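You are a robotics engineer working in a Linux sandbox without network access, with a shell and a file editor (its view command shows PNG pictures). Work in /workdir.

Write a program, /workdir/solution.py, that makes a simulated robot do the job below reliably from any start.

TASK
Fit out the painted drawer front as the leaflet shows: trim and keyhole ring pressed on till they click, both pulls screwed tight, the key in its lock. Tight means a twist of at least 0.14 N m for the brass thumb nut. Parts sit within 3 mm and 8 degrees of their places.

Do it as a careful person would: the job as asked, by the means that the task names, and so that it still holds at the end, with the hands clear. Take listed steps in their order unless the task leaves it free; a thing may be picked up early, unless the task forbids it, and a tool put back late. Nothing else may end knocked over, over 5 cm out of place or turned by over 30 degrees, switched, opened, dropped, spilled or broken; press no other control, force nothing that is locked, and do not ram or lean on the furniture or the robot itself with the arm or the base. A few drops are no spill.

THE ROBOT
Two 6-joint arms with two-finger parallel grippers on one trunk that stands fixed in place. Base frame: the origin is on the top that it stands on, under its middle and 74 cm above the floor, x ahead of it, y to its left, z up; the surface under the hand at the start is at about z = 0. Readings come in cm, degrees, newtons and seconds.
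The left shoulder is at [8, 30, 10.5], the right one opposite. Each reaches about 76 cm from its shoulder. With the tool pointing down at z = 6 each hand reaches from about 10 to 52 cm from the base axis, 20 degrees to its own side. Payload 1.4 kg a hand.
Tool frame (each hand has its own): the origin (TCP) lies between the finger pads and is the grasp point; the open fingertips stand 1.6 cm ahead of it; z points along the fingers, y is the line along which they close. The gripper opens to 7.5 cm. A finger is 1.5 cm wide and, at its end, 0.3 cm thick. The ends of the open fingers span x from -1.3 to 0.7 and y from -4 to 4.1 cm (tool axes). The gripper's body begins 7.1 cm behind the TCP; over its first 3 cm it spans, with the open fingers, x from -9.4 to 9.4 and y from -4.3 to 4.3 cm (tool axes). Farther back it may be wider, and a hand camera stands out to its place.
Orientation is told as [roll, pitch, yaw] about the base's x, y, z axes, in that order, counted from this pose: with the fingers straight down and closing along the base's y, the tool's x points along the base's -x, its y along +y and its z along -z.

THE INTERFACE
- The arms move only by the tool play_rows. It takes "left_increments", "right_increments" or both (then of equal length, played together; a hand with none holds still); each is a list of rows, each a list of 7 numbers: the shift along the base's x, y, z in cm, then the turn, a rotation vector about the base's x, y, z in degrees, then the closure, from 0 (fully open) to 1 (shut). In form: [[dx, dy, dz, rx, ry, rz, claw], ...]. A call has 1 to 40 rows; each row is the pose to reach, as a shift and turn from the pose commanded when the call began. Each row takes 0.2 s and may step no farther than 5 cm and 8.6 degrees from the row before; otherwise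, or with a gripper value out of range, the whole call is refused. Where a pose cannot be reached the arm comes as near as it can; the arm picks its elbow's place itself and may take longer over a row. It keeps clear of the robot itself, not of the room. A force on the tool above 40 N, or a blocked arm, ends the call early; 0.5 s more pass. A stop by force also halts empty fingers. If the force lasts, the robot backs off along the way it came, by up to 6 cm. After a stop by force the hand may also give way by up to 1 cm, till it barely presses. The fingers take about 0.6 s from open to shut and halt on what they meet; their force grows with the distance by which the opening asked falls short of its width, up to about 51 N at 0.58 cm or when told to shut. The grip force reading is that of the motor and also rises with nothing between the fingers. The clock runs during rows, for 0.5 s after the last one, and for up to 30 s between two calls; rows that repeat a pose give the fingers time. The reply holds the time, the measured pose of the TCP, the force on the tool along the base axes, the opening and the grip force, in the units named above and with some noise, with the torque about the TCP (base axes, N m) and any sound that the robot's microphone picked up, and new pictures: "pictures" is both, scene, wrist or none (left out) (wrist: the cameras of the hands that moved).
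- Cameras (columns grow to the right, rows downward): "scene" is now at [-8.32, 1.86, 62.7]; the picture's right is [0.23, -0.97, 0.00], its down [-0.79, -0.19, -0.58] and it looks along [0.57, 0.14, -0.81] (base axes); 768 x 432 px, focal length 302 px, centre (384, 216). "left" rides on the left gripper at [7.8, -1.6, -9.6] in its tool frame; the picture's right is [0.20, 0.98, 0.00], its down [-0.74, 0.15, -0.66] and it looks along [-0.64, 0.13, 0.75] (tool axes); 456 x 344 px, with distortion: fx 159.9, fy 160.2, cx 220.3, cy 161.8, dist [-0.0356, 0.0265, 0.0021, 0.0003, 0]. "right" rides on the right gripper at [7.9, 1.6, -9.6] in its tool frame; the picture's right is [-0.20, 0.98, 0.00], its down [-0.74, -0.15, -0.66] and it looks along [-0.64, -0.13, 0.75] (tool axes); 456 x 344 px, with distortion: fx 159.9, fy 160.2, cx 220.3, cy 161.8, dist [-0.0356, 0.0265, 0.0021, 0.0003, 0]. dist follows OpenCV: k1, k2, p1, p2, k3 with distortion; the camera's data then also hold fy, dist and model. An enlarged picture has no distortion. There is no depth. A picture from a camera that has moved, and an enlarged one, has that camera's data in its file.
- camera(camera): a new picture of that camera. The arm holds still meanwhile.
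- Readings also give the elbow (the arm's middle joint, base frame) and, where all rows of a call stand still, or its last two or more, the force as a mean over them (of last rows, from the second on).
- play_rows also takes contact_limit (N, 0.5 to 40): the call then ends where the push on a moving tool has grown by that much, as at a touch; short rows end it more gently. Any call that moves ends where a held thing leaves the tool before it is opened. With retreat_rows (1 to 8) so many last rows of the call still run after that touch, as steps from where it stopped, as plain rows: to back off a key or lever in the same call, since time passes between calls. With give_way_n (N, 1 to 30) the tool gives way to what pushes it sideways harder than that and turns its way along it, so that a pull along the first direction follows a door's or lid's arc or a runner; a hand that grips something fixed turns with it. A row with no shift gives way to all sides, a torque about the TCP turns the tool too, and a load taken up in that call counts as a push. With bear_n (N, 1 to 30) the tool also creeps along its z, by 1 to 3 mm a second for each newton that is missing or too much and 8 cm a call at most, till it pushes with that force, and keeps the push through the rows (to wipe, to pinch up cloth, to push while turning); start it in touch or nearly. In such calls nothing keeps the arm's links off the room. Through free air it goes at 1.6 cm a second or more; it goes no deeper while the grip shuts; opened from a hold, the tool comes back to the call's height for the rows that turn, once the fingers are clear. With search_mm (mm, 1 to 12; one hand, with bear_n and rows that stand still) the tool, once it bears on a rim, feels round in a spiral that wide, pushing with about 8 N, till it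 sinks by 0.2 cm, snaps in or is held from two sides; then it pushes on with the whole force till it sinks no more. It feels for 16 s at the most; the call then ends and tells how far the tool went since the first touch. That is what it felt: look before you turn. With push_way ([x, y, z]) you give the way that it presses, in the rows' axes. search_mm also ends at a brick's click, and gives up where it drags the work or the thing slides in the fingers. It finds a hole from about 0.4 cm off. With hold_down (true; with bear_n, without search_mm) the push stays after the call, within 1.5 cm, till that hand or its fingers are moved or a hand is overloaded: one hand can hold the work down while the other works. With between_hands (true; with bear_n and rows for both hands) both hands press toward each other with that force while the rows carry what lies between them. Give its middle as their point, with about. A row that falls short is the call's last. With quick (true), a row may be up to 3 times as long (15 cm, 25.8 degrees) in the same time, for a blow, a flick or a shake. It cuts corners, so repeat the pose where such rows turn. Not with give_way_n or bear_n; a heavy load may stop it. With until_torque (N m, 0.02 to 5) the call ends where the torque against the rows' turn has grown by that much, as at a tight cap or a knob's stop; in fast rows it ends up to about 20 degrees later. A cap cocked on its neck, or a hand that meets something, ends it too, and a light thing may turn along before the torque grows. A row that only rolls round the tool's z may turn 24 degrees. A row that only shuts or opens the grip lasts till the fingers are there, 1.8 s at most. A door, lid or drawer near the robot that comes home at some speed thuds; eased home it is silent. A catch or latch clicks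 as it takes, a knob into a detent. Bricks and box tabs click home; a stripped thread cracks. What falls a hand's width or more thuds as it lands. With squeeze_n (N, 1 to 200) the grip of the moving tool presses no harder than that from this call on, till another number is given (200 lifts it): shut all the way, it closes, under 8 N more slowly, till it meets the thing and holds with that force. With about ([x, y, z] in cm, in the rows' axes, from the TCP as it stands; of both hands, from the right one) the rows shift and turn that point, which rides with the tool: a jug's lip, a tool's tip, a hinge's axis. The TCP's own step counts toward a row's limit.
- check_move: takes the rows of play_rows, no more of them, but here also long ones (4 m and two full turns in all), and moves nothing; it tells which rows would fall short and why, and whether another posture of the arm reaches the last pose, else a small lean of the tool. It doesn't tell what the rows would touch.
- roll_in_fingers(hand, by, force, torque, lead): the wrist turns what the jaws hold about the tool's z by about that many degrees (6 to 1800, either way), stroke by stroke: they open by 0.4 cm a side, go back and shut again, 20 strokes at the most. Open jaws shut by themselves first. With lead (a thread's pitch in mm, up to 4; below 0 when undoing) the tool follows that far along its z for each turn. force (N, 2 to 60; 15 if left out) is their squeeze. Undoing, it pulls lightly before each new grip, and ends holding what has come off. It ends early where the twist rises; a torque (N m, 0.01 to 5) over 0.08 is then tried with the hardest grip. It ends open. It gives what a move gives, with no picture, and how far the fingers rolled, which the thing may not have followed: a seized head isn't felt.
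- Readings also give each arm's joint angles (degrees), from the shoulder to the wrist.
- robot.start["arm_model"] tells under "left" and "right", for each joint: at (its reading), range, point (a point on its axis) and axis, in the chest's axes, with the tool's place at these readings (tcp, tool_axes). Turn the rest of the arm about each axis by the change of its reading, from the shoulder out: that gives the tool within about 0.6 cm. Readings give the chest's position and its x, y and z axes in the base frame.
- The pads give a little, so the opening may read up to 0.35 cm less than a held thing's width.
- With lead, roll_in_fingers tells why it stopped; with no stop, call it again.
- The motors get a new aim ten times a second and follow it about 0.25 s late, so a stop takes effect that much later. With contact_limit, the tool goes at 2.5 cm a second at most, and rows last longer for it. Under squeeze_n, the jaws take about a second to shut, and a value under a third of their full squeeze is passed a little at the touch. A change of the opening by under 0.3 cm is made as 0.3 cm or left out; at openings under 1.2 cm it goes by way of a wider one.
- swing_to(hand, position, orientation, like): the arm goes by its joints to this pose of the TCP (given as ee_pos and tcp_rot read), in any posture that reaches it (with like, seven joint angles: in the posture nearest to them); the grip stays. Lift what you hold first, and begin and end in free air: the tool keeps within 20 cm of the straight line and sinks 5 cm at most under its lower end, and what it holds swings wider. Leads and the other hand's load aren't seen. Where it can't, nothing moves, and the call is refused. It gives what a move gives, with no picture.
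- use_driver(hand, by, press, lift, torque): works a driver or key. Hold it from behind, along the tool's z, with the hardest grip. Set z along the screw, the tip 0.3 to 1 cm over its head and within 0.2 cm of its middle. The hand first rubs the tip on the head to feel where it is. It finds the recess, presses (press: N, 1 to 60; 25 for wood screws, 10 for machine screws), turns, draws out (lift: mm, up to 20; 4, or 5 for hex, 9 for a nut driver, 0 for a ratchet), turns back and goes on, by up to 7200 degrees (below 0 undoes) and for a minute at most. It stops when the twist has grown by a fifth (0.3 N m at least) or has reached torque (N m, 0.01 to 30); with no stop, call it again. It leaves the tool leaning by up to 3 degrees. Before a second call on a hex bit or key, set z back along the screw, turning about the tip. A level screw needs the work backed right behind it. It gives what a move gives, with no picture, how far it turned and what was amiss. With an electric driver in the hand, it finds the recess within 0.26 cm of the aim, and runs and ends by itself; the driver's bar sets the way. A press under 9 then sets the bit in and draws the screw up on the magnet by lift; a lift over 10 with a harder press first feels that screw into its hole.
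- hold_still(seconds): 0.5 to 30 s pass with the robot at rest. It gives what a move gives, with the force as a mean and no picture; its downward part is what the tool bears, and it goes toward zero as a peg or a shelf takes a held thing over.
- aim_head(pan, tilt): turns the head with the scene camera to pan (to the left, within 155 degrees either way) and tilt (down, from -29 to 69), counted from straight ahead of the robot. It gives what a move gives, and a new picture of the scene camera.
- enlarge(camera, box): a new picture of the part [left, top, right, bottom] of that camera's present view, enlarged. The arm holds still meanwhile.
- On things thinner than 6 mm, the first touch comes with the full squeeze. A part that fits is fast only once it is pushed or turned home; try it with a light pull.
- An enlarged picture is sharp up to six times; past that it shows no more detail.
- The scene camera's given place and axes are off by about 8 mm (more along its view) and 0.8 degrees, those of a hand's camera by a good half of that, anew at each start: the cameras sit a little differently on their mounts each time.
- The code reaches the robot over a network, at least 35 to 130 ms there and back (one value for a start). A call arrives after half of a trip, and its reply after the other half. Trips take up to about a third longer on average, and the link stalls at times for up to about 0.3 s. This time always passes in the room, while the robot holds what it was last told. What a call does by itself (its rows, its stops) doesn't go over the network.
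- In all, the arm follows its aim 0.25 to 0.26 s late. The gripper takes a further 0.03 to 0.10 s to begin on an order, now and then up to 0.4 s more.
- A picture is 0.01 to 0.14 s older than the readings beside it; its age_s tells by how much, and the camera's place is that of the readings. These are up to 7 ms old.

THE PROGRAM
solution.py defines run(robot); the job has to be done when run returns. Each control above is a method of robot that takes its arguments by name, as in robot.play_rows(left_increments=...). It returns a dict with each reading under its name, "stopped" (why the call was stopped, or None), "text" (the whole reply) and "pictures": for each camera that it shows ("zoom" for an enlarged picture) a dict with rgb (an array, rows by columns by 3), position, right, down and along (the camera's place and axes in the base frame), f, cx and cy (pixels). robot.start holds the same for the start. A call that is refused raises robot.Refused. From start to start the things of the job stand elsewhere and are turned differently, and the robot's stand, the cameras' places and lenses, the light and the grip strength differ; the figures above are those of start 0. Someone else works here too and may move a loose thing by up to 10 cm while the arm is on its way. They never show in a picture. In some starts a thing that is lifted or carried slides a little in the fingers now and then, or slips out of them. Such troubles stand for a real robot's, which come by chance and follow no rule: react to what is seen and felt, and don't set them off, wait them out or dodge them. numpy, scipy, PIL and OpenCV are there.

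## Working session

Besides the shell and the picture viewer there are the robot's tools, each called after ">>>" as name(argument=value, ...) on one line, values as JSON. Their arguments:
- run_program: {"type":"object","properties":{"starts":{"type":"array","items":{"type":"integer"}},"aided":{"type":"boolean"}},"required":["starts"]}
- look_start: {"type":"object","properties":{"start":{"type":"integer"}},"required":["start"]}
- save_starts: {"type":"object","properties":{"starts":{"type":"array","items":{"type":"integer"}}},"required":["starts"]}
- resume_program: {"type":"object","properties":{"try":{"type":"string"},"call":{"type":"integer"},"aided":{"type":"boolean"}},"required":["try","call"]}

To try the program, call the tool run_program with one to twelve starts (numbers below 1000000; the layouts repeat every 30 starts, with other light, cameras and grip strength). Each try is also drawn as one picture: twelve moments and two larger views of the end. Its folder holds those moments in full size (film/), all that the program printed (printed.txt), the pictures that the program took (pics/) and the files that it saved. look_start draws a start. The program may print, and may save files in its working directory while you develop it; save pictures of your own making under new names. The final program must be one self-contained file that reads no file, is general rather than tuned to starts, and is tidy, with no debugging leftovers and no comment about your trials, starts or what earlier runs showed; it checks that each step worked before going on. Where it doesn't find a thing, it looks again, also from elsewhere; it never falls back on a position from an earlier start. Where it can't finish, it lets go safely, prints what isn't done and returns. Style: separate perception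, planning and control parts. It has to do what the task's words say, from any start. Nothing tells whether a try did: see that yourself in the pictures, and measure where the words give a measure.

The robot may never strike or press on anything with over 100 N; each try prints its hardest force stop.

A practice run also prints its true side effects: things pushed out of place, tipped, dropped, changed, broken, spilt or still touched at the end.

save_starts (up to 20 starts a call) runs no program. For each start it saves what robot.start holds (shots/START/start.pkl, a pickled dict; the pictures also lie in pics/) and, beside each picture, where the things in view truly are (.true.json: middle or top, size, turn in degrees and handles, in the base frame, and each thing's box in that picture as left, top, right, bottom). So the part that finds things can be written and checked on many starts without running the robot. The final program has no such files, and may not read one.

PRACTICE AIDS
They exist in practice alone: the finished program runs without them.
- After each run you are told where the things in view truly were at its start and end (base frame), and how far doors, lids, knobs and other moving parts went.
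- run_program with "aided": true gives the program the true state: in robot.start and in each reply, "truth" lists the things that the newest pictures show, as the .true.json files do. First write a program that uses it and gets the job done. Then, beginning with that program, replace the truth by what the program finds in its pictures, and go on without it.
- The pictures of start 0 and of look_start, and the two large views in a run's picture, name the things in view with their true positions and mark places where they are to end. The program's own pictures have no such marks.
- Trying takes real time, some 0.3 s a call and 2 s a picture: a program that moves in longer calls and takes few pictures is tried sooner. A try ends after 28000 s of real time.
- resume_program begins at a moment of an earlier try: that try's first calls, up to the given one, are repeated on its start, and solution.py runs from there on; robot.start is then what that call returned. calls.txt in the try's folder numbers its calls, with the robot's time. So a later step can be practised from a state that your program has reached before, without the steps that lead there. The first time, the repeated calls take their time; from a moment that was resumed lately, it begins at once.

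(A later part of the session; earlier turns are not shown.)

```bash
cd /workdir && cat src/p80*.py | head -520
```

```text
# ======================================================================================
# Control: taking, placing and fastening parts, watched by the hand's camera
# ======================================================================================

class Hand:
    """One arm as it looks at parts, takes them and leaves them."""

    def __init__(self, arm, bench, others):
        self.arm, self.bench, self.others = arm, bench, others
        self.parked = self.calibrated = False
        self.barred = []          # the poses from which the robot's own care has kept the tool
        self.blind_looks = 0      # how many looks in a row haven't made out the kit
        self.held = None          # the part in the fingers
        self.grip = None          # its pose in the tool's frame
        self.first_grip = None    # the same, when it was taken or had last slid
        self.width = None
        self.refuge = None        # where it can be put down again
        self.committed = False    # whether it may be fast on the board, so that it must not be lifted

    def space(self, without=(), caution=0.0):
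        return Workspace(self.arm.errors, self.others, self.barred, self.bench.relief(without), self.bench.clutter, caution)

    def is_kept_from(self, move):
        """Whether the robot's own care would keep the hand from either end of the carry."""
        tools = np.array([move.tool(), move.goal @ move.grasp])
        rooms = self.space().room_to_robot(tools, self.arm.errors.angles_for(tools))
        barred = [tool for tool in tools[rooms < Workspace.AMPLE_ROOM] if self.arm.is_kept_from(tool, move.width + 1.4)]
        self.barred += barred
        return bool(barred)

    def held_pose(self):
        return self.arm.pose() @ self.grip

    def tool_for(self, pose, height=0.0):
        """Where the tool is when the part that it holds is that high above the pose."""
        return raised(pose, height) @ inverse(self.grip)

    # ---- moving about

    def travel(self, angles):
        if np.isnan(angles).any():
            raise Setback("a place is out of reach")
        load = both_fingers(max(self.arm.opening, self.arm.gap()))
        if self.held:
            load = np.vstack([load, apply(self.grip, self.held.kind.shape.skin)])
        self.parked = False
        self.arm.swing(self.space().route(self.arm.angles(), angles, load))

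    def hover(self, tool, height=0.0):
        self.travel(self.space().lifted(self.arm.errors.angles_for(tool), tool[2, 3] + height))

    def park(self):
        if not self.parked:
            self.travel(PARKED)
            self.parked = True

    # ---- looking

    def look(self, points=None):
        """Takes a wide picture and a close one of the points, and finds the tool's pose by them."""
        views = [self.arm.view()]
        if points is not None:
            distances = np.linalg.norm((points - self.arm.pose()[:3, 3])[:, :2], axis=1)
            views.append(self.arm.view(points[distances < max(7, distances.min() + 3)]))
        carried = [(self.held.kind.shape, self.held_pose())] if self.held else []
        located = self.arm.locate(views, self.bench.scenery(), [*carried, self.arm.gripper()])
        self.blind_looks = 0 if located else self.blind_looks + 1
        return views

    def calibrate(self):
        """Finds where the camera sits, with the fingers over the bright board."""
        side = np.sign(self.arm.linkage.points[0, 1])
        for x, y in ((3, 14), (3, 6), (0, 18)):
            self.arm.opening = OPEN_GAP
            self.hover(self.space().vantage(np.array([(x, side * y, 0)]), (0, 0, 9), (0, 20, -20))[1])
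            self.calibrated = self.arm.calibrate(self.bench.scenery()) or self.calibrated
            self.look()
            if self.calibrated and not self.blind_looks:
                return
        raise Setback(f"the {self.arm.side} hand's camera doesn't make out the fingers and the board")

    def search(self, doubted=()):
        survey(self.bench, self.arm.detailed_view(), [self.arm.gripper()], doubted)

    def measure(self, part):
        """The part as a close picture shows it, and that picture."""
        view = self.look(part.outline())[-1]
        finder = Finder(view, self.bench.scenery([part]), self.bench.relief([part]), [self.arm.gripper()])
        seen = finder.refitted(part)
        seen.pose = nearest_turn(seen.pose, part.kind.symmetry, part.pose)
        return seen, view

    def examine(self, part):
        """The loose part as it looks from close by; if it isn't as expected, it is sought round about."""
        seen, view = self.measure(part)
        too_long = part.kind is LONG_MOULDING
        likely = seen.quality > 0.55 and (too_long or self.bench.seats_under(seen))
        if seen.is_sure() or likely or seen.quality > 0.35 and in_holder(part.kind, seen.pose):
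            part.pose, part.quality = seen.pose, seen.quality
            return part
        known, found = list(self.bench.parts), []
        if not too_long:
            survey(self.bench, view, [self.arm.gripper()], [part])
            found = [other for other in self.bench.loose(part.kind) if other not in known]
            if all(other.quality < 0.5 for other in found):
                self.search(found)
                found = [other for other in self.bench.loose(part.kind) if other not in known]
        best = max(found, key=lambda other: other.quality, default=part)
        if not found or best.quality < 0.5 - 0.07 * self.bench.doubts(best):
            self.bench.refute(best)
            raise Setback(f"the {part.kind.name} isn't where it was seen")
        return best

    def examine_end(self, part):
        """Looks at an end of a long moulding, as its middle doesn't tell where it lies lengthwise."""
        cost, tool = self.space().vantage(apply(part.pose, at_height(mirrored(19), 1)), (0, 0, 7), range(-90, 91, 30))
        if np.isfinite(cost):
            self.arm.opening = OPEN_GAP
            self.hover(tool)
            self.examine(part)

    def watch(self, goal=None):
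        """Measures anew where the tool is and how the part sits in it; tells whether the pictures show that clearly."""
        if not self.grips():
            raise Setback(f"the {self.held.kind.name} has left the fingers")
        shape = self.held.kind.shape
        views = self.look(np.vstack([apply(pose, shape.skin) for pose in (self.held_pose(), goal) if pose is not None]))
        best = steady = self.fit_grip(views, self.first_grip, 0.3, 1)
        for looseness, tries, needless in ((1, 5, 0.8), (2.5, 10, 0.45)):
            slid = self.fit_grip(views, self.grip, looseness, tries) if best.match < needless else best
            best = slid if slid.outdoes(best) else best
        if best.match > 0.45:
            self.grip = inverse(self.arm.pose()) @ best.pose
            self.first_grip = self.first_grip if best is steady else self.grip
        return best.match > 0.45

    def fit_grip(self, views, grip, looseness, tries):
        tool = self.arm.pose()
        slides = spread(np.array([0.3, 0.1, 0.3]), np.array([1.5, 5, 1.5]), tool[:3, :3], tool[:3, :3] @ (PAD - grip[:3, 3]))
        width = (0.15 + 0.35 * looseness) * views[-1].scale(apply(tool, PAD))
        return fit_shape(views, self.held.kind.shape, tool @ grip, looseness ** 2 * slides, width,
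                         [(self.bench.scenery(), np.eye(4))], [self.arm.gripper()], enough=0.75, tries=tries)

    # ---- taking and leaving

    def grips(self):
        return max(0.6 * self.width, self.width - 0.42) < self.arm.gap() < self.width + 0.25

    def take(self, part, move):
        arm = self.arm
        part.pose, arm.opening = move.source, move.width + part.kind.play
        arm.glide(raised(move.tool(), 1.8))
        seen, _ = self.measure(part)
        if seen.quality < (SURE_QUALITY if self.blind_looks else LEAST_QUALITY):
            raise Setback(f"the {part.kind.name} has moved")
        if seen.quality > 0.8 * part.quality:
            part.pose = move.source = seen.pose
        if np.linalg.norm(arm.step_to(move.tool())[:2]) > 0.3:
            arm.glide(raised(move.tool(), 1.8))
        self.width = move.width
        if not arm.close_round(move.tool()) or not self.grips():
            self.bench.refute(part)
            raise Setback(f"the fingers have missed the {part.kind.name}")
        self.bench.forget(part)
        self.held, self.committed, arm.link.clicked = part, False, False
        self.refuge = shifted(part.pose, BESIDE_HOLDER * in_holder(part.kind, part.pose))
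        self.grip = self.first_grip = pinched(inverse(arm.pose()) @ part.pose, move.grasp)
        arm.rise(3.5)
        self.watch()

    def drag(self, part, move):
        self.arm.opening = 0
        self.arm.glide(raised(move.tool(), 1.8))
        self.look(part.outline())
        self.arm.glide(raised(move.tool(), 0.3), 0.3, 0.15)
        self.arm.press(7)
        self.arm.follow(np.linspace(move.tool(), move.goal @ move.grasp, 20))
        self.arm.relieve()
        self.arm.rise(3.5)
        part.pose = move.goal

    def let_go(self, pose):
        """Opens the fingers; the part is then taken to lie loose in this pose."""
        self.arm.relieve()
        self.arm.set_gap(self.width + LEAVING_PLAY)
        self.held.pose, self.held.quality = pose, 1.0
        self.bench.parts.append(self.held)
        self.held = None

    def put_down(self, goal):
        self.hover(self.tool_for(goal), 3)
        self.watch(goal)
        self.arm.glide(self.tool_for(goal, 0.5), 0.3, 0.2)
        self.arm.shift(self.arm.step_to(self.tool_for(goal)), 0.1)
        self.let_go(toppled(self.held.kind, goal))
        self.arm.rise(3.5)

    def back_off(self):
        """Frees the hand after a setback. What it holds goes back where it came from, unless it may be fast on the board."""
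        self.arm.relieve()
        refuge, self.refuge = self.refuge, None
        gripping = self.held and self.arm.gap() > 0.4 * self.width
        if gripping and refuge is not None and not self.committed:
            self.arm.rise(2.5)
            self.width = self.arm.gap()
            self.put_down(refuge)
            return
        if self.held and (gripping or self.committed):
            self.let_go(self.held_pose())
        else:
            self.held = None
            self.arm.set_gap(min(self.arm.gap() + 1, OPEN_GAP))
        self.arm.rise(np.clip(9 - self.arm.pose()[2, 3], 0, 4))


class Fitter:
    """Puts a part on its pegs, studs or barrel, presses it home if it needs that, and checks that it sits there."""
    FIRST_PRESS = {"click": 31, "insert": 22, "lay": 0}
    LATER_PRESS = 34
    AIMS = [aim for radius in (0.09, -0.17) for aim in np.vstack([np.zeros((2, 3)), at_height(circle(radius, count=4), 0)])]

    def __init__(self, hand, part, move):
        self.hand, self.arm, self.part, self.kind = hand, hand.arm, part, part.kind
        self.move, self.goal = move, move.goal

    def offsets(self):
        return self.kind.hole_offsets(self.hand.held_pose(), self.goal)

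    def align(self, aim=np.zeros(3)):
        """Holds the part's holes just above their pegs, studs or barrel, or that far aside."""
        for tolerance in (0.07, 0.07, 0.08, 0.09, 0.1, 0.12, 0.14, 0.2):
            self.arm.alight(self.hand.tool_for(shifted(self.goal, aim), self.kind.entry + 0.35))
            clear = self.hand.watch(self.goal) or tolerance > 0.1
            if clear and not self.hand.blind_looks and np.linalg.norm((self.offsets() - aim)[:, :2], axis=1).max() < tolerance:
                return
        raise Setback(f"the {self.kind.name} can't be lined up with its place")

    def sink(self, depth):
        """Lowers the part straight down, to that depth below where it first meets its pegs, studs or barrel."""
        self.hand.committed = True
        self.arm.rise(self.kind.entry - depth - self.offsets()[:, 2].mean(), 0.08, free=False)

    def lift_off(self):
        self.arm.relieve()
        self.hand.committed = False
        self.arm.rise(max(self.kind.entry + 0.8 - self.offsets()[:, 2].min(), 0))

    def engaged(self):
        if self.arm.link.clicked:
            return True
        self.hand.watch(self.goal)
        aside, height = np.linalg.norm(self.offsets()[:, :2], axis=1).max(), self.offsets()[:, 2].max()
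        return aside < 0.55 and height < self.kind.entry - min(0.6, self.kind.entry / 2)

    def heed_touch(self):
        """A part that bears on a rim but seems to be above it is farther from the camera than it was thought to be."""
        hand, excess = self.hand, self.offsets()[:, 2].min() - self.kind.entry
        if excess > 0.05:
            ray = hand.held_pose()[:3, 3] - (self.arm.pose() @ self.arm.mount)[:3, 3]
            hand.grip = hand.first_grip = inverse(self.arm.pose()) @ shifted(hand.held_pose(), -excess * ray / ray[2])

    def engage(self):
        """Brings the part's holes onto their pegs, studs or barrel."""
        for aim in self.AIMS[:None if self.kind in (RING, KEY) else 4]:
            self.align(aim)
            self.sink(0.6)
            self.arm.wriggle(0.6)
            if self.engaged():
                return
            self.heed_touch()
            self.lift_off()
        raise Setback(f"the {self.kind.name} doesn't go on")

    def put_on(self):
        hand, arm, kind = self.hand, self.arm, self.kind
        hand.hover(hand.tool_for(self.goal), kind.entry + 2)
        hand.watch(self.goal)
        self.engage()
        if kind.fixing != "click":
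            arm.rise(min(0, kind.drop - self.offsets()[:, 2].mean() - arm.strain()[2]), 0.1, free=False)
        arm.press(self.FIRST_PRESS[kind.fixing])
        hand.let_go(self.goal)
        arm.rise(3.5)

    def take_over(self):
        """Goes on with a part that has been left on its pegs, studs or barrel."""
        self.part.pose = self.move.source
        self.goal = nearest_turn(self.goal, self.kind.symmetry, self.part.pose)

    def press_again(self):
        """Presses on the part's top with the fingertips or, where that is narrow, takes hold of it to press."""
        arm, width, tool = self.arm, self.move.width, self.part.pose @ self.move.grasp
        if self.kind.fixing == "click":
            arm.opening = 0.58 * width
            arm.glide(raised(tool, self.part.outline()[:, 2].max() + 0.5 - apply(tool, FINGER_SAMPLES)[:, 2].min()), 0.3, 0.12)
        else:
            arm.glide(raised(tool, 1.8))
            if not arm.close_round(tool):
                raise Setback(f"the fingers have come down on the {self.kind.name}")
        arm.press(self.LATER_PRESS)
        arm.relieve()
        if self.kind.fixing != "click":
            arm.set_gap(width + LEAVING_PLAY)
        arm.rise(3)

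    def finish(self):
        for presses_left in (2, 1, 0):
            seen, _ = self.hand.measure(self.part)
            on_seat = seen.quality > 0.45 and self.kind.is_on(seen.pose, self.goal)
            if self.arm.link.clicked and (on_seat or not seen.is_sure()):
                return
            if seen.quality > LEAST_QUALITY:
                self.part.pose = seen.pose
            if not on_seat:
                break
            down = self.kind.hole_offsets(seen.pose, self.goal)[:, 2].mean() < 0.25
            if down and (self.kind.fixing != "click" or not presses_left):
                return
            if presses_left:
                self.press_again()
        raise Setback(f"the {self.kind.name} doesn't sit in its place")


class NutTurner(Fitter):
    """Screws a nut onto a stud, stroke by stroke, and tightens it."""
    RETURN_GAP, SQUEEZE = 3.4, 0.3
    FIRM, TIGHT = 0.08, 0.19

    def __init__(self, hand, part, move):
        super().__init__(hand, part, move)
        self.centre = self.goal[:3, 3]
        self.start, self.span = hand.space().stroke(self.tool_at(NUT.entry), self.centre)
        self.idle = 0.05    # what the joints' friction reads as while the nut runs freely

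    def tool_at(self, height, axes=FINGERS_DOWN):
        """The tool round a nut that is that high above its seat, clear of the plate's boss."""
        return make_pose(axes, self.centre + Z_AXIS * (max(height + 0.3, 0.45) + 0.4) - axes @ PAD)

    def tool_round_nut(self):
        return self.tool_at(self.part.pose[2, 3] - self.centre[2], self.start[:3, :3])

    def arc(self, tool, first, last, stride):
        """The tool's poses from one clockwise turn about the stud to another."""
        turns = np.linspace(first, last, int(np.ceil(abs(last - first) / stride)) + 1)[:38]
        return [turned_about(tool, self.centre, -turn) for turn in turns]

    def go_back(self):
        """Opens the fingers and brings them to the start of the stroke."""
        turn = (yaw_of(self.start) - yaw_of(self.arm.pose()) + 40) % 360 - 40
        self.arm.set_gap(self.RETURN_GAP)
        self.arm.roll(self.arc(self.tool_round_nut(), turn, 0, 24), self.RETURN_GAP, quick=True, free=True)

    def put_on(self):
        """Turns the nut on the stud's end under a light push. One that has taken its thread can't stray aside."""
        hand, arm = self.hand, self.arm
        for _ in range(3):
            tool, span = hand.space().stroke(hand.tool_for(self.goal, NUT.entry), self.centre)
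            self.goal = raised(tool @ hand.grip, -NUT.entry)
            hand.hover(tool, 2)
            hand.watch(self.goal)
            self.align()
            self.sink(0.55)
            arm.follow(self.arc(arm.pose(), 0, span, 8))
            self.idle = np.clip(arm.twist(), 0.02, 0.13)
            if not hand.watch(self.goal) or hand.blind_looks or np.linalg.norm(self.offsets()[0, :2]) < 0.35:
                hand.let_go(raised(self.move.seat, NUT.drop))
                self.go_back()
                return
            self.lift_off()
        raise Setback("the thumb nut doesn't take its thread")

    def take_over(self):
        self.arm.opening = self.RETURN_GAP
        self.hand.hover(self.tool_round_nut(), 3)
        self.height()
        self.arm.glide(raised(self.tool_round_nut(), 1.8))
        if not self.arm.descend(self.tool_round_nut()):
            raise Setback("the fingers have come down on the thumb nut")

    def height(self):
        """How high the nut still stands above its seat."""
        views = self.hand.look(self.part.outline())
        fit = fit_shape(views, NUT.shape, self.part.pose, spread(np.array([0.03, 0.03, 0.2]), 0.3), 14,
                        [(self.hand.bench.scenery([self.part]), np.eye(4))], [self.arm.gripper()], enough=0.6, tries=4)
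        if fit.match < 0.35 or self.hand.blind_looks > 1:
            raise Setback("the thumb nut isn't seen on its stud")
        height = fit.pose[2, 3] - self.centre[2]
        self.part.pose = raised(self.move.seat, height)
        return height

    def run_down(self):
        """Makes quick strokes with a light grip until the nut is nearly down or sinks no more."""
        heights = [self.height()]
        while np.mean(heights[-2:]) > 0.14 and (len(heights) < 4 or heights[-4] - heights[-1] > 0.05):
            self.arm.roll(self.arc(self.tool_round_nut(), 0, self.span, 18), self.move.width - self.SQUEEZE, quick=True)
            self.go_back()
            heights.append(self.height())

    def tighten(self):
        """Makes a stroke with the full grip and a light push, a little at a time; tells whether the nut has become tight."""
        tool = self.tool_round_nut()
        self.arm.roll([tool], self.RETURN_GAP, free=True)
        self.arm.set_gap(0)
        self.arm.rise(-0.3, free=False)
        turn, twists = 0, [0]
        while turn < self.span and sum(twist > self.FIRM for twist in twists) < 10:
            stride = min(8 if twists[-1] > self.FIRM else 16, self.span - turn)
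            self.arm.follow(self.arc(tool, turn, turn + stride, 8))
            turn += stride
            twists.append(self.arm.twist() - self.idle)
            if min(twists[-2:]) > self.TIGHT or twists[-1] > self.TIGHT + 0.08:
                return True
        return False

    def finish(self):
        self.run_down()
        strokes_when_down = 0
        for _ in range(24):
            if self.tighten():
                break
            self.go_back()
            strokes_when_down += self.height() < 0.06
            if strokes_when_down * self.span > 900:
                print("A thumb nut slips in the fingers before it is felt to be tight.")
                break
        self.arm.relieve()
        self.arm.set_gap(self.RETURN_GAP)
        self.arm.rise(3.5)
        if self.height() > 0.15:
            raise Setback("the thumb nut has stuck on its way down")
```

```bash
cd /workdir && cat src/p90*.py src/p70*.py
```

```text
# ======================================================================================
# The job
# ======================================================================================

class Job:
    ATTEMPTS = 14
    SEARCH_PLACES = [np.array([x, s * y, SHEET_LEVEL]) for ring in
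                     (((17, 41), (2, 42), (-12, 36), (15, 28)), ((21, 12), (0, 12), (-13, 12))) for s in SIGNS for x, y in ring]

    def __init__(self, robot):
        link = Link(robot)
        self.head, self.bench = Head(link), Bench()
        link.base = inverse(self.head.find_kit())
        left, right = Arm(link, "left"), Arm(link, "right")
        mast = (*apply(link.base, [(0, 0, 0), (-3, 0, 60)]), 3.0)
        self.hands = {arm.side: Hand(arm, self.bench, [mast, *other.linkage.limbs(PARKED)])
                      for arm, other in ((left, right), (right, left))}
        self.trouble = np.zeros(3)    # where the last setback happened

    def use(self, side):
        """Parks the other hand, and makes this one ready."""
        for other in self.hands.keys() - {side}:
            self.hands[other].park()
        if not self.hands[side].calibrated:
            self.hands[side].calibrate()
        return self.hands[side]

    # ---- finding parts

    def search_from_above(self):
        bodies = []
        for hand in self.hands.values():
            hand.park()
            bodies += [(limbs_shape(hand.arm.linkage.limbs(hand.arm.angles())), np.eye(4)), hand.arm.gripper()]
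        wide, enlarged = self.head.overview(self.bench.scenery(), bodies)
        self.bench.leaflet = self.bench.leaflet or moved(leaflet_pieces(), find_leaflet(wide))
        known = list(self.bench.parts)
        self.bench.clutter = survey(self.bench, enlarged, bodies).clutter()
        for part in set(self.bench.parts) - set(known):
            part.quality = min(part.quality, SURE_QUALITY - 0.01)

    def search_near(self, place):
        ways = {side: hand.space().vantage(place[None], (0, 0, 12), range(-90, 91, 30)) for side, hand in self.hands.items()}
        side = min(ways, key=lambda side: ways[side][0] + self.hands[side].parked)
        if np.isfinite(ways[side][0]):
            hand = self.use(side)
            hand.arm.opening = OPEN_GAP
            hand.hover(ways[side][1])
            hand.look()
            hand.search()

    def searches(self):
        """Ways to look for a part: with the head, then with a hand, first near where one has gone missing."""
        for _ in range(3):
            yield self.search_from_above
            for place in sorted(self.SEARCH_PLACES, key=lambda place: np.linalg.norm(place - self.trouble)):
                yield functools.partial(self.search_near, place)
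            yield self.bench.expect_key

    def take_stock(self):
        """Looks round once, until all the parts are well seen, so that no hand comes down on one."""
        with setback_noted():
            self.search_from_above()
        for place in [part.middle() for part in self.bench.loose() if part.quality < 0.6] + self.SEARCH_PLACES:
            if not self.bench.knows_all(0.6):
                with setback_noted():
                    self.search_near(place)

    def find(self, kind, searches):
        """The loose part to take next: one that is in the way on the board, else the one that was seen best."""
        while not self.bench.loose(kind):
            search = next(searches, None)
            if search is None:
                raise Unfinished(f"no {kind.name} is to be found")
            search()
        return max(self.bench.loose(kind), key=lambda part: part.quality + within(part.middle(), BOARD_OUTLINE))

    # ---- fitting parts

    def plan(self, part):
        part.pose = self.bench.relief([part]).unsunk(part.kind.shape, part.pose)
        seats = self.bench.seats_under(part) or self.bench.free_seats(part.kind)
        others = [other.pose for other in self.bench.loose(part.kind) if other is not part]
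        tools = {side: hand.arm.pose() for side, hand in self.hands.items()}
        for caution in (0, 1.5, 5, 10, 20, 20, 20, 20, 20):
            spaces = {side: hand.space([part], caution) for side, hand in self.hands.items()}
            planner = MovePlanner(part.kind, seats, spaces)
            move = planner.best(part.pose, others, tools)
            if planner.is_blocked(move):
                move = planner.drag(part.pose) or move
            if np.isinf(move.cost):
                break
            if not self.use(move.side).is_kept_from(move):
                return move
        self.bench.refute(part)
        raise Setback(f"the {part.kind.name} can't be taken where it lies")

    def approach(self, part):
        """Brings a hand over the part until a close look bears out the plan; gives the part as seen, and the plan."""
        move = self.plan(part)
        if part.kind is LONG_MOULDING:
            self.use(move.side).examine_end(part)
            move = self.plan(part)
        for looks_left in (3, 2, 1, 0):
            hand = self.use(move.side)
            hand.arm.opening = move.width + part.kind.play
            hand.hover(move.tool(), 5)
            if looks_left:
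                part = hand.examine(part)
                before, move = move, self.plan(part)
                if move.resembles(before):
                    break
        return part, move

    def carry(self, part):
        """Takes the part to a seat, or to a stop on its way there; tells whether it is fitted."""
        part, move = self.approach(part)
        hand = self.hands[move.side]
        if not move.width:
            hand.drag(part, move)
            return False
        if move.seat is None:
            hand.take(part, move)
            hand.put_down(move.goal)
            return False
        fitter = (NutTurner if part.kind.fixing == "screw" else Fitter)(hand, part, move)
        if self.bench.seats_under(part):
            fitter.take_over()
        else:
            hand.take(part, move)
            fitter.put_on()
        fitter.finish()
        part.pose, part.seat, hand.arm.link.clicked = fitter.goal, move.seat, False
        return True

    def recover(self):
        """Frees the hands after a setback, and looks there for any part that has gone missing."""
        for hand in self.hands.values():
            if hand.blind_looks > 6:
                raise Unfinished("the drawer front isn't seen where it was")
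            if not hand.parked:
                self.trouble = hand.arm.pose()[:3, 3] * [1, 1, 0]
                hand.back_off()
        if not self.bench.knows_all():
            self.search_near(self.trouble)

    def fit_one(self, kind):
        searches, upset = self.searches(), False
        for _ in range(self.ATTEMPTS):
            with setback_noted():
                was_upset, upset = upset, True
                if was_upset:
                    self.recover()
                if self.carry(self.find(kind, searches)):
                    return
                upset = False
        raise Unfinished(f"a {kind.name} couldn't be fitted")

    def withdraw(self):
        for hand in [*self.hands.values()] * 3:
            with setback_noted():
                if not hand.parked and (hand.held or hand.arm.pose()[2, 3] < 5):
                    hand.back_off()
                hand.park()

    def run(self):
        try:
            self.take_stock()
            for kind in LEAFLET_ORDER:
                while self.bench.free_seats(kind):
                    self.fit_one(kind)
            print("The drawer front is fitted out.")
        except Unfinished as reason:
            missing = [f"{len(self.bench.free_seats(kind))} x {kind.name}" for kind in LEAFLET_ORDER if self.bench.free_seats(kind)]
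            print(f"Stopped, as {reason}. Not fitted: {', '.join(missing)}.")
        self.withdraw()


def run(robot):
    try:
        job = Job(robot)
    except Setback as reason:
        print(f"Nothing is fitted, as {reason}.")
    else:
        job.run()


class Arm:
    """One arm with its gripper and camera. Poses and steps are given in the kit frame."""
    ROW_SHIFT, ROW_TURN, ROW_JOINTS = 3.0, 7.0, 5.0
    STIFFNESS = 7.0
    DEAD_BAND = 0.7    # friction alone keeps the tool no farther from its command

    def __init__(self, link, side):
        self.link, self.side = link, side
        chest = make_pose(np.transpose(link.start["chest axes"]), link.start["chest position"])
        self.linkage = Linkage(link.start["arm_model"][side], link.base @ chest)
        self.errors = ArmErrors(self.linkage, self.angles())
        self.reading = self.read_pose(link.start)
        picture = link.start["pictures"][side]
        self.lens = view_of(picture, np.eye(4))
        self.mount = self.given_mount = inverse(self.reading) @ link.base @ camera_pose(picture)
        self.opening = min(self.gap(), OPEN_GAP)
        self.aim = self.reading[:3, 3]    # where the tool would be read if it touched nothing

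    def read(self, name):
        return self.link.readings[f"{self.side}_{name}"]

    def read_pose(self, readings):
        axes = Rotation.from_euler("xyz", readings[f"{self.side}_tcp_rot"], degrees=True).as_matrix() @ FINGERS_DOWN
        return self.link.base @ make_pose(axes, readings[f"{self.side}_ee_pos"])

    def angles(self):
        return np.array(self.read("joint angles"))[JOINTS]

    def gap(self):
        return self.read("finger_gap")

    def push(self):
        """The force with which the tool bears down."""
        return self.read("contact_force")[2]

    def twist(self):
        """The torque with which the tool is kept from turning clockwise."""
        return self.read("moment")[2]

    def strain(self):
        """How far the command lies beyond what the tool touches."""
        return self.aim - self.reading[:3, 3]

    def pose(self):
        """Where the tool is believed to be."""
        return self.errors.correction(self.angles()) @ self.reading

    def rows(self, steps, openings):
        to_base = self.link.base[:3, :3]
        return {f"{self.side}_increments": [
            np.r_[step[:3] @ to_base, step[3:] @ to_base, np.clip(1 - opening / OPEN_GAP, 0, 1)].tolist()
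            for step, opening in zip(steps, openings)]}

    def is_kept_from(self, pose, opening):
        """Whether the robot wouldn't let the tool into this pose, so as to keep clear of itself."""
        first, *others = map(self.linkage.pose, np.linspace(self.angles(), self.errors.angles_for(pose), 10))
        reply = self.link.call("check_move", **self.rows([step_between(first, other) for other in others], [opening] * 9))
        return bool(re.search(r"9 \(.*would meet", reply["text"]))

    def play(self, steps, openings=None, free=False, **options):
        """Plays steps from the commanded pose as rows, which may end free of any touch; tells why they were stopped."""
        openings = [self.opening] * len(steps) if openings is None else openings
        reply = self.link.call("play_rows", **self.rows(steps, openings), **options)
        self.reading, self.opening = self.read_pose(reply), openings[-1]
        self.errors.follow(self.angles())
        self.aim = self.reading[:3, 3] if free or reply["stopped"] else self.aim + steps[-1][:3]
        return reply["stopped"]

    def move(self, steps, openings=None, **options):
        stopped = self.play(steps, openings, **options)
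        if stopped:
            raise Setback(stopped)

    def line(self, step, pace):
        """The rows that make up a straight step."""
        share = max(np.linalg.norm(step[:3]) / self.ROW_SHIFT, np.linalg.norm(step[3:]) / self.ROW_TURN) / pace
        count = int(np.clip(np.ceil(share), 1, 32))
        return [step * (row + 1) / count for row in range(count)]

    def shift(self, step, pace, free=False):
        self.move(self.line(step, pace), free=free)

    def rise(self, height, pace=0.4, free=True):
        self.shift(height * UPWARD, pace, free)

    def step_to(self, pose):
        return step_between(self.reading, self.errors.reading_for(pose))

    def glide(self, pose, pace=0.4, tolerance=np.inf):
        """Moves through free air along a straight line, and makes up for what the arm then lacks."""
        for _ in range(3):
            self.shift(self.step_to(pose), pace, free=True)
            if np.linalg.norm(self.step_to(pose)[:3]) < tolerance:
                break

    def alight(self, pose):
        """Comes down on the pose from above, so that the joints' friction always holds the arm back alike."""
        step = self.step_to(pose)
        self.move(self.line(step + 0.9 * UPWARD, 0.3) + [step + height * UPWARD for height in (0.9, 0.6, 0.3, 0)], free=True)
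        if self.held_up(pose):
            self.relieve()

    def held_up(self, pose):
        """Tells whether something keeps the tool above the pose to which it has just been sent, and notes the strain."""
        lack = self.step_to(pose)[:3]
        if lack[2] < -self.DEAD_BAND:
            self.aim = self.reading[:3, 3] + lack
        return lack[2] < -self.DEAD_BAND

    def descend(self, pose):
        """Brings the open fingers down round a thing, feeling their way past an edge; tells whether they get there."""
        self.shift(self.step_to(pose), 0.2, free=True)
        if self.held_up(pose):
            self.wriggle(0.1)
        elif np.linalg.norm(self.step_to(pose)[:3]) > 0.15:
            self.shift(self.step_to(pose), 0.2, free=True)
        return not self.held_up(pose)

    def close_round(self, pose):
        """Brings the open fingers down round a thing and, if they get there, shuts them; tells whether they did."""
        arrived = self.descend(pose)
        if arrived:
            self.set_gap(0)
        return arrived

    def swing(self, waypoints):
        """Moves through free air by the joints, through the given sets of angles."""
        poses = [self.linkage.pose(self.angles())]
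        for start, end in zip([self.angles(), *waypoints], waypoints):
            for count in itertools.count(int(np.ceil(np.abs(end - start).max() / self.ROW_JOINTS))):
                leg = [self.linkage.pose(angles) for angles in np.linspace(start, end, count + 1)]
                steps = np.reshape([step_between(a, b) for a, b in zip(leg, leg[1:])], (-1, 2, 3))
                if np.all(np.linalg.norm(steps, axis=2) <= [self.ROW_SHIFT, self.ROW_TURN]):
                    break
            poses += leg[1:]
        for first in range(0, len(poses) - 1, 40):
            self.move([step_between(poses[first], pose) for pose in poses[first + 1:first + 41]], free=True)

    def roll(self, poses, opening, **options):
        """Goes to the first pose, sets the fingers there and turns through the others."""
        steps = [self.step_to(pose) for pose in poses]
        self.move([steps[0]] * 2 + steps, [self.opening] + [opening] * (len(steps) + 1), **options)

    def follow(self, poses):
        """Moves the command on as from the first of the poses to the others, wherever the tool has got to."""
        first, *others = map(self.errors.reading_for, poses)
        self.move([step_between(first, reading) for reading in others])

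    def set_gap(self, opening):
        self.play([np.zeros(6)] * 2, [opening] * 2)

    def press(self, force):
        """Bears down harder step by step, up to the force or until something clicks."""
        for _ in range(12):
            lacking, depth = force - self.push(), -self.strain()[2]
            if self.link.clicked or lacking < 1.5 or depth > 7:
                break
            stiffness = max(self.STIFFNESS, self.push() / max(depth, 0.5))
            self.play([-min(lacking, 7) / stiffness * share * UPWARD for share in (0.5, 1)])

    def wriggle(self, depth):
        """Goes down in small circles, so that a snug fit finds its way."""
        shares = np.linspace(0, 1, 13)[1:]
        circles = 0.35 * np.minimum(1, 3 * np.sin(np.pi * shares)) * np.exp(4j * np.pi * shares)
        self.play([np.array([point.real, point.imag, -depth * share, 0, 0, 0]) for point, share in zip(circles, shares)])

    def relieve(self):
        """Takes the command back to where the tool is."""
        if np.linalg.norm(self.strain()) > 0.2:
            self.play(self.line(np.r_[-self.strain(), 0, 0, 0], 0.4), free=True)

    def view(self, points=None):
        """A picture of all that the camera sees, or an enlarged one of some points."""
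        low, high = np.zeros(2), self.lens.size
        if points is not None:
            first, last = self.lens.window(apply(inverse(self.pose() @ self.mount), points), 12)
            extent = high * max(1 / 6, *((last - first) / high))
            low = np.clip((first + last - extent) / 2, 0, high - extent)
            high = low + extent
        picture = self.link.picture(self.side, low, high)
        self.reading = self.link.base @ camera_pose(picture) @ inverse(self.given_mount)
        return view_of(picture, self.pose() @ self.mount)

    def detailed_view(self):
        view = self.link.mosaic(self.side, self.lens, np.zeros(2, int), self.lens.size, 2)
        view.pose = self.pose() @ self.mount
        return view

    def gripper(self):
        return gripper_shape(self.gap()), self.pose()

    def sighting(self, views, scenery, in_front, doubt, tries):
        """The fit of the fixed things to the views, for a tool whose believed pose has that doubt."""
        carry = carried_to(-self.pose()[:3, 3])
        width = 2.5 * max(view.focal for view in views) * (np.sqrt(np.trace(doubt[:3, :3])) / 18 + 0.002)
        return fit_shape(views, scenery, np.eye(4), carry @ doubt @ carry.T, width, in_front=in_front, enough=0.72, tries=tries)

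    def locate(self, views, scenery, in_front):
        """Corrects the believed pose, and the views' poses, by fitting the fixed things to the views."""
        believed, doubt = self.pose(), self.errors.doubt()
        fit = self.sighting(views, scenery, in_front, doubt, 1)
        if fit.match < (0.72 if np.trace(doubt[:3, :3]) > 0.25 ** 2 else 0.55):
            wider = self.sighting(views, scenery, in_front, self.errors.doubt(loosened=True), 8)
            if wider.match > max(fit.match + 0.06, 0.5):
                self.errors.loosen()
                fit = wider
        if fit.match < 0.4:
            return False
        back = carried_to(believed[:3, 3])
        self.errors.learn(step_between(believed, inverse(fit.pose) @ believed), back @ fit.covariance @ back.T)
        for view in views:
            view.pose = inverse(fit.pose) @ view.pose
        return True

    def calibrate(self, scenery):
        """Finds where the camera sits by fitting the fingers to a picture of them."""
        fingers = Shape(finger_pieces(self.gap()))
        view = self.view(apply(self.pose(), fingers.points[fingers.points[:, 2] > -2] * 1.2))
        doubt = spread(np.array([0.5, 0.5, 0.8]), 0.4, view.pose[:3, :3], view.pose[:3, 3] - self.pose()[:3, 3])
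        fit = fit_shape([view], fingers, self.pose(), doubt, 30, [(scenery, np.eye(4))], enough=1, tries=20)
        if fit.match > 0.5:
            self.mount = inverse(fit.pose) @ view.pose
        return fit.match > 0.5
```

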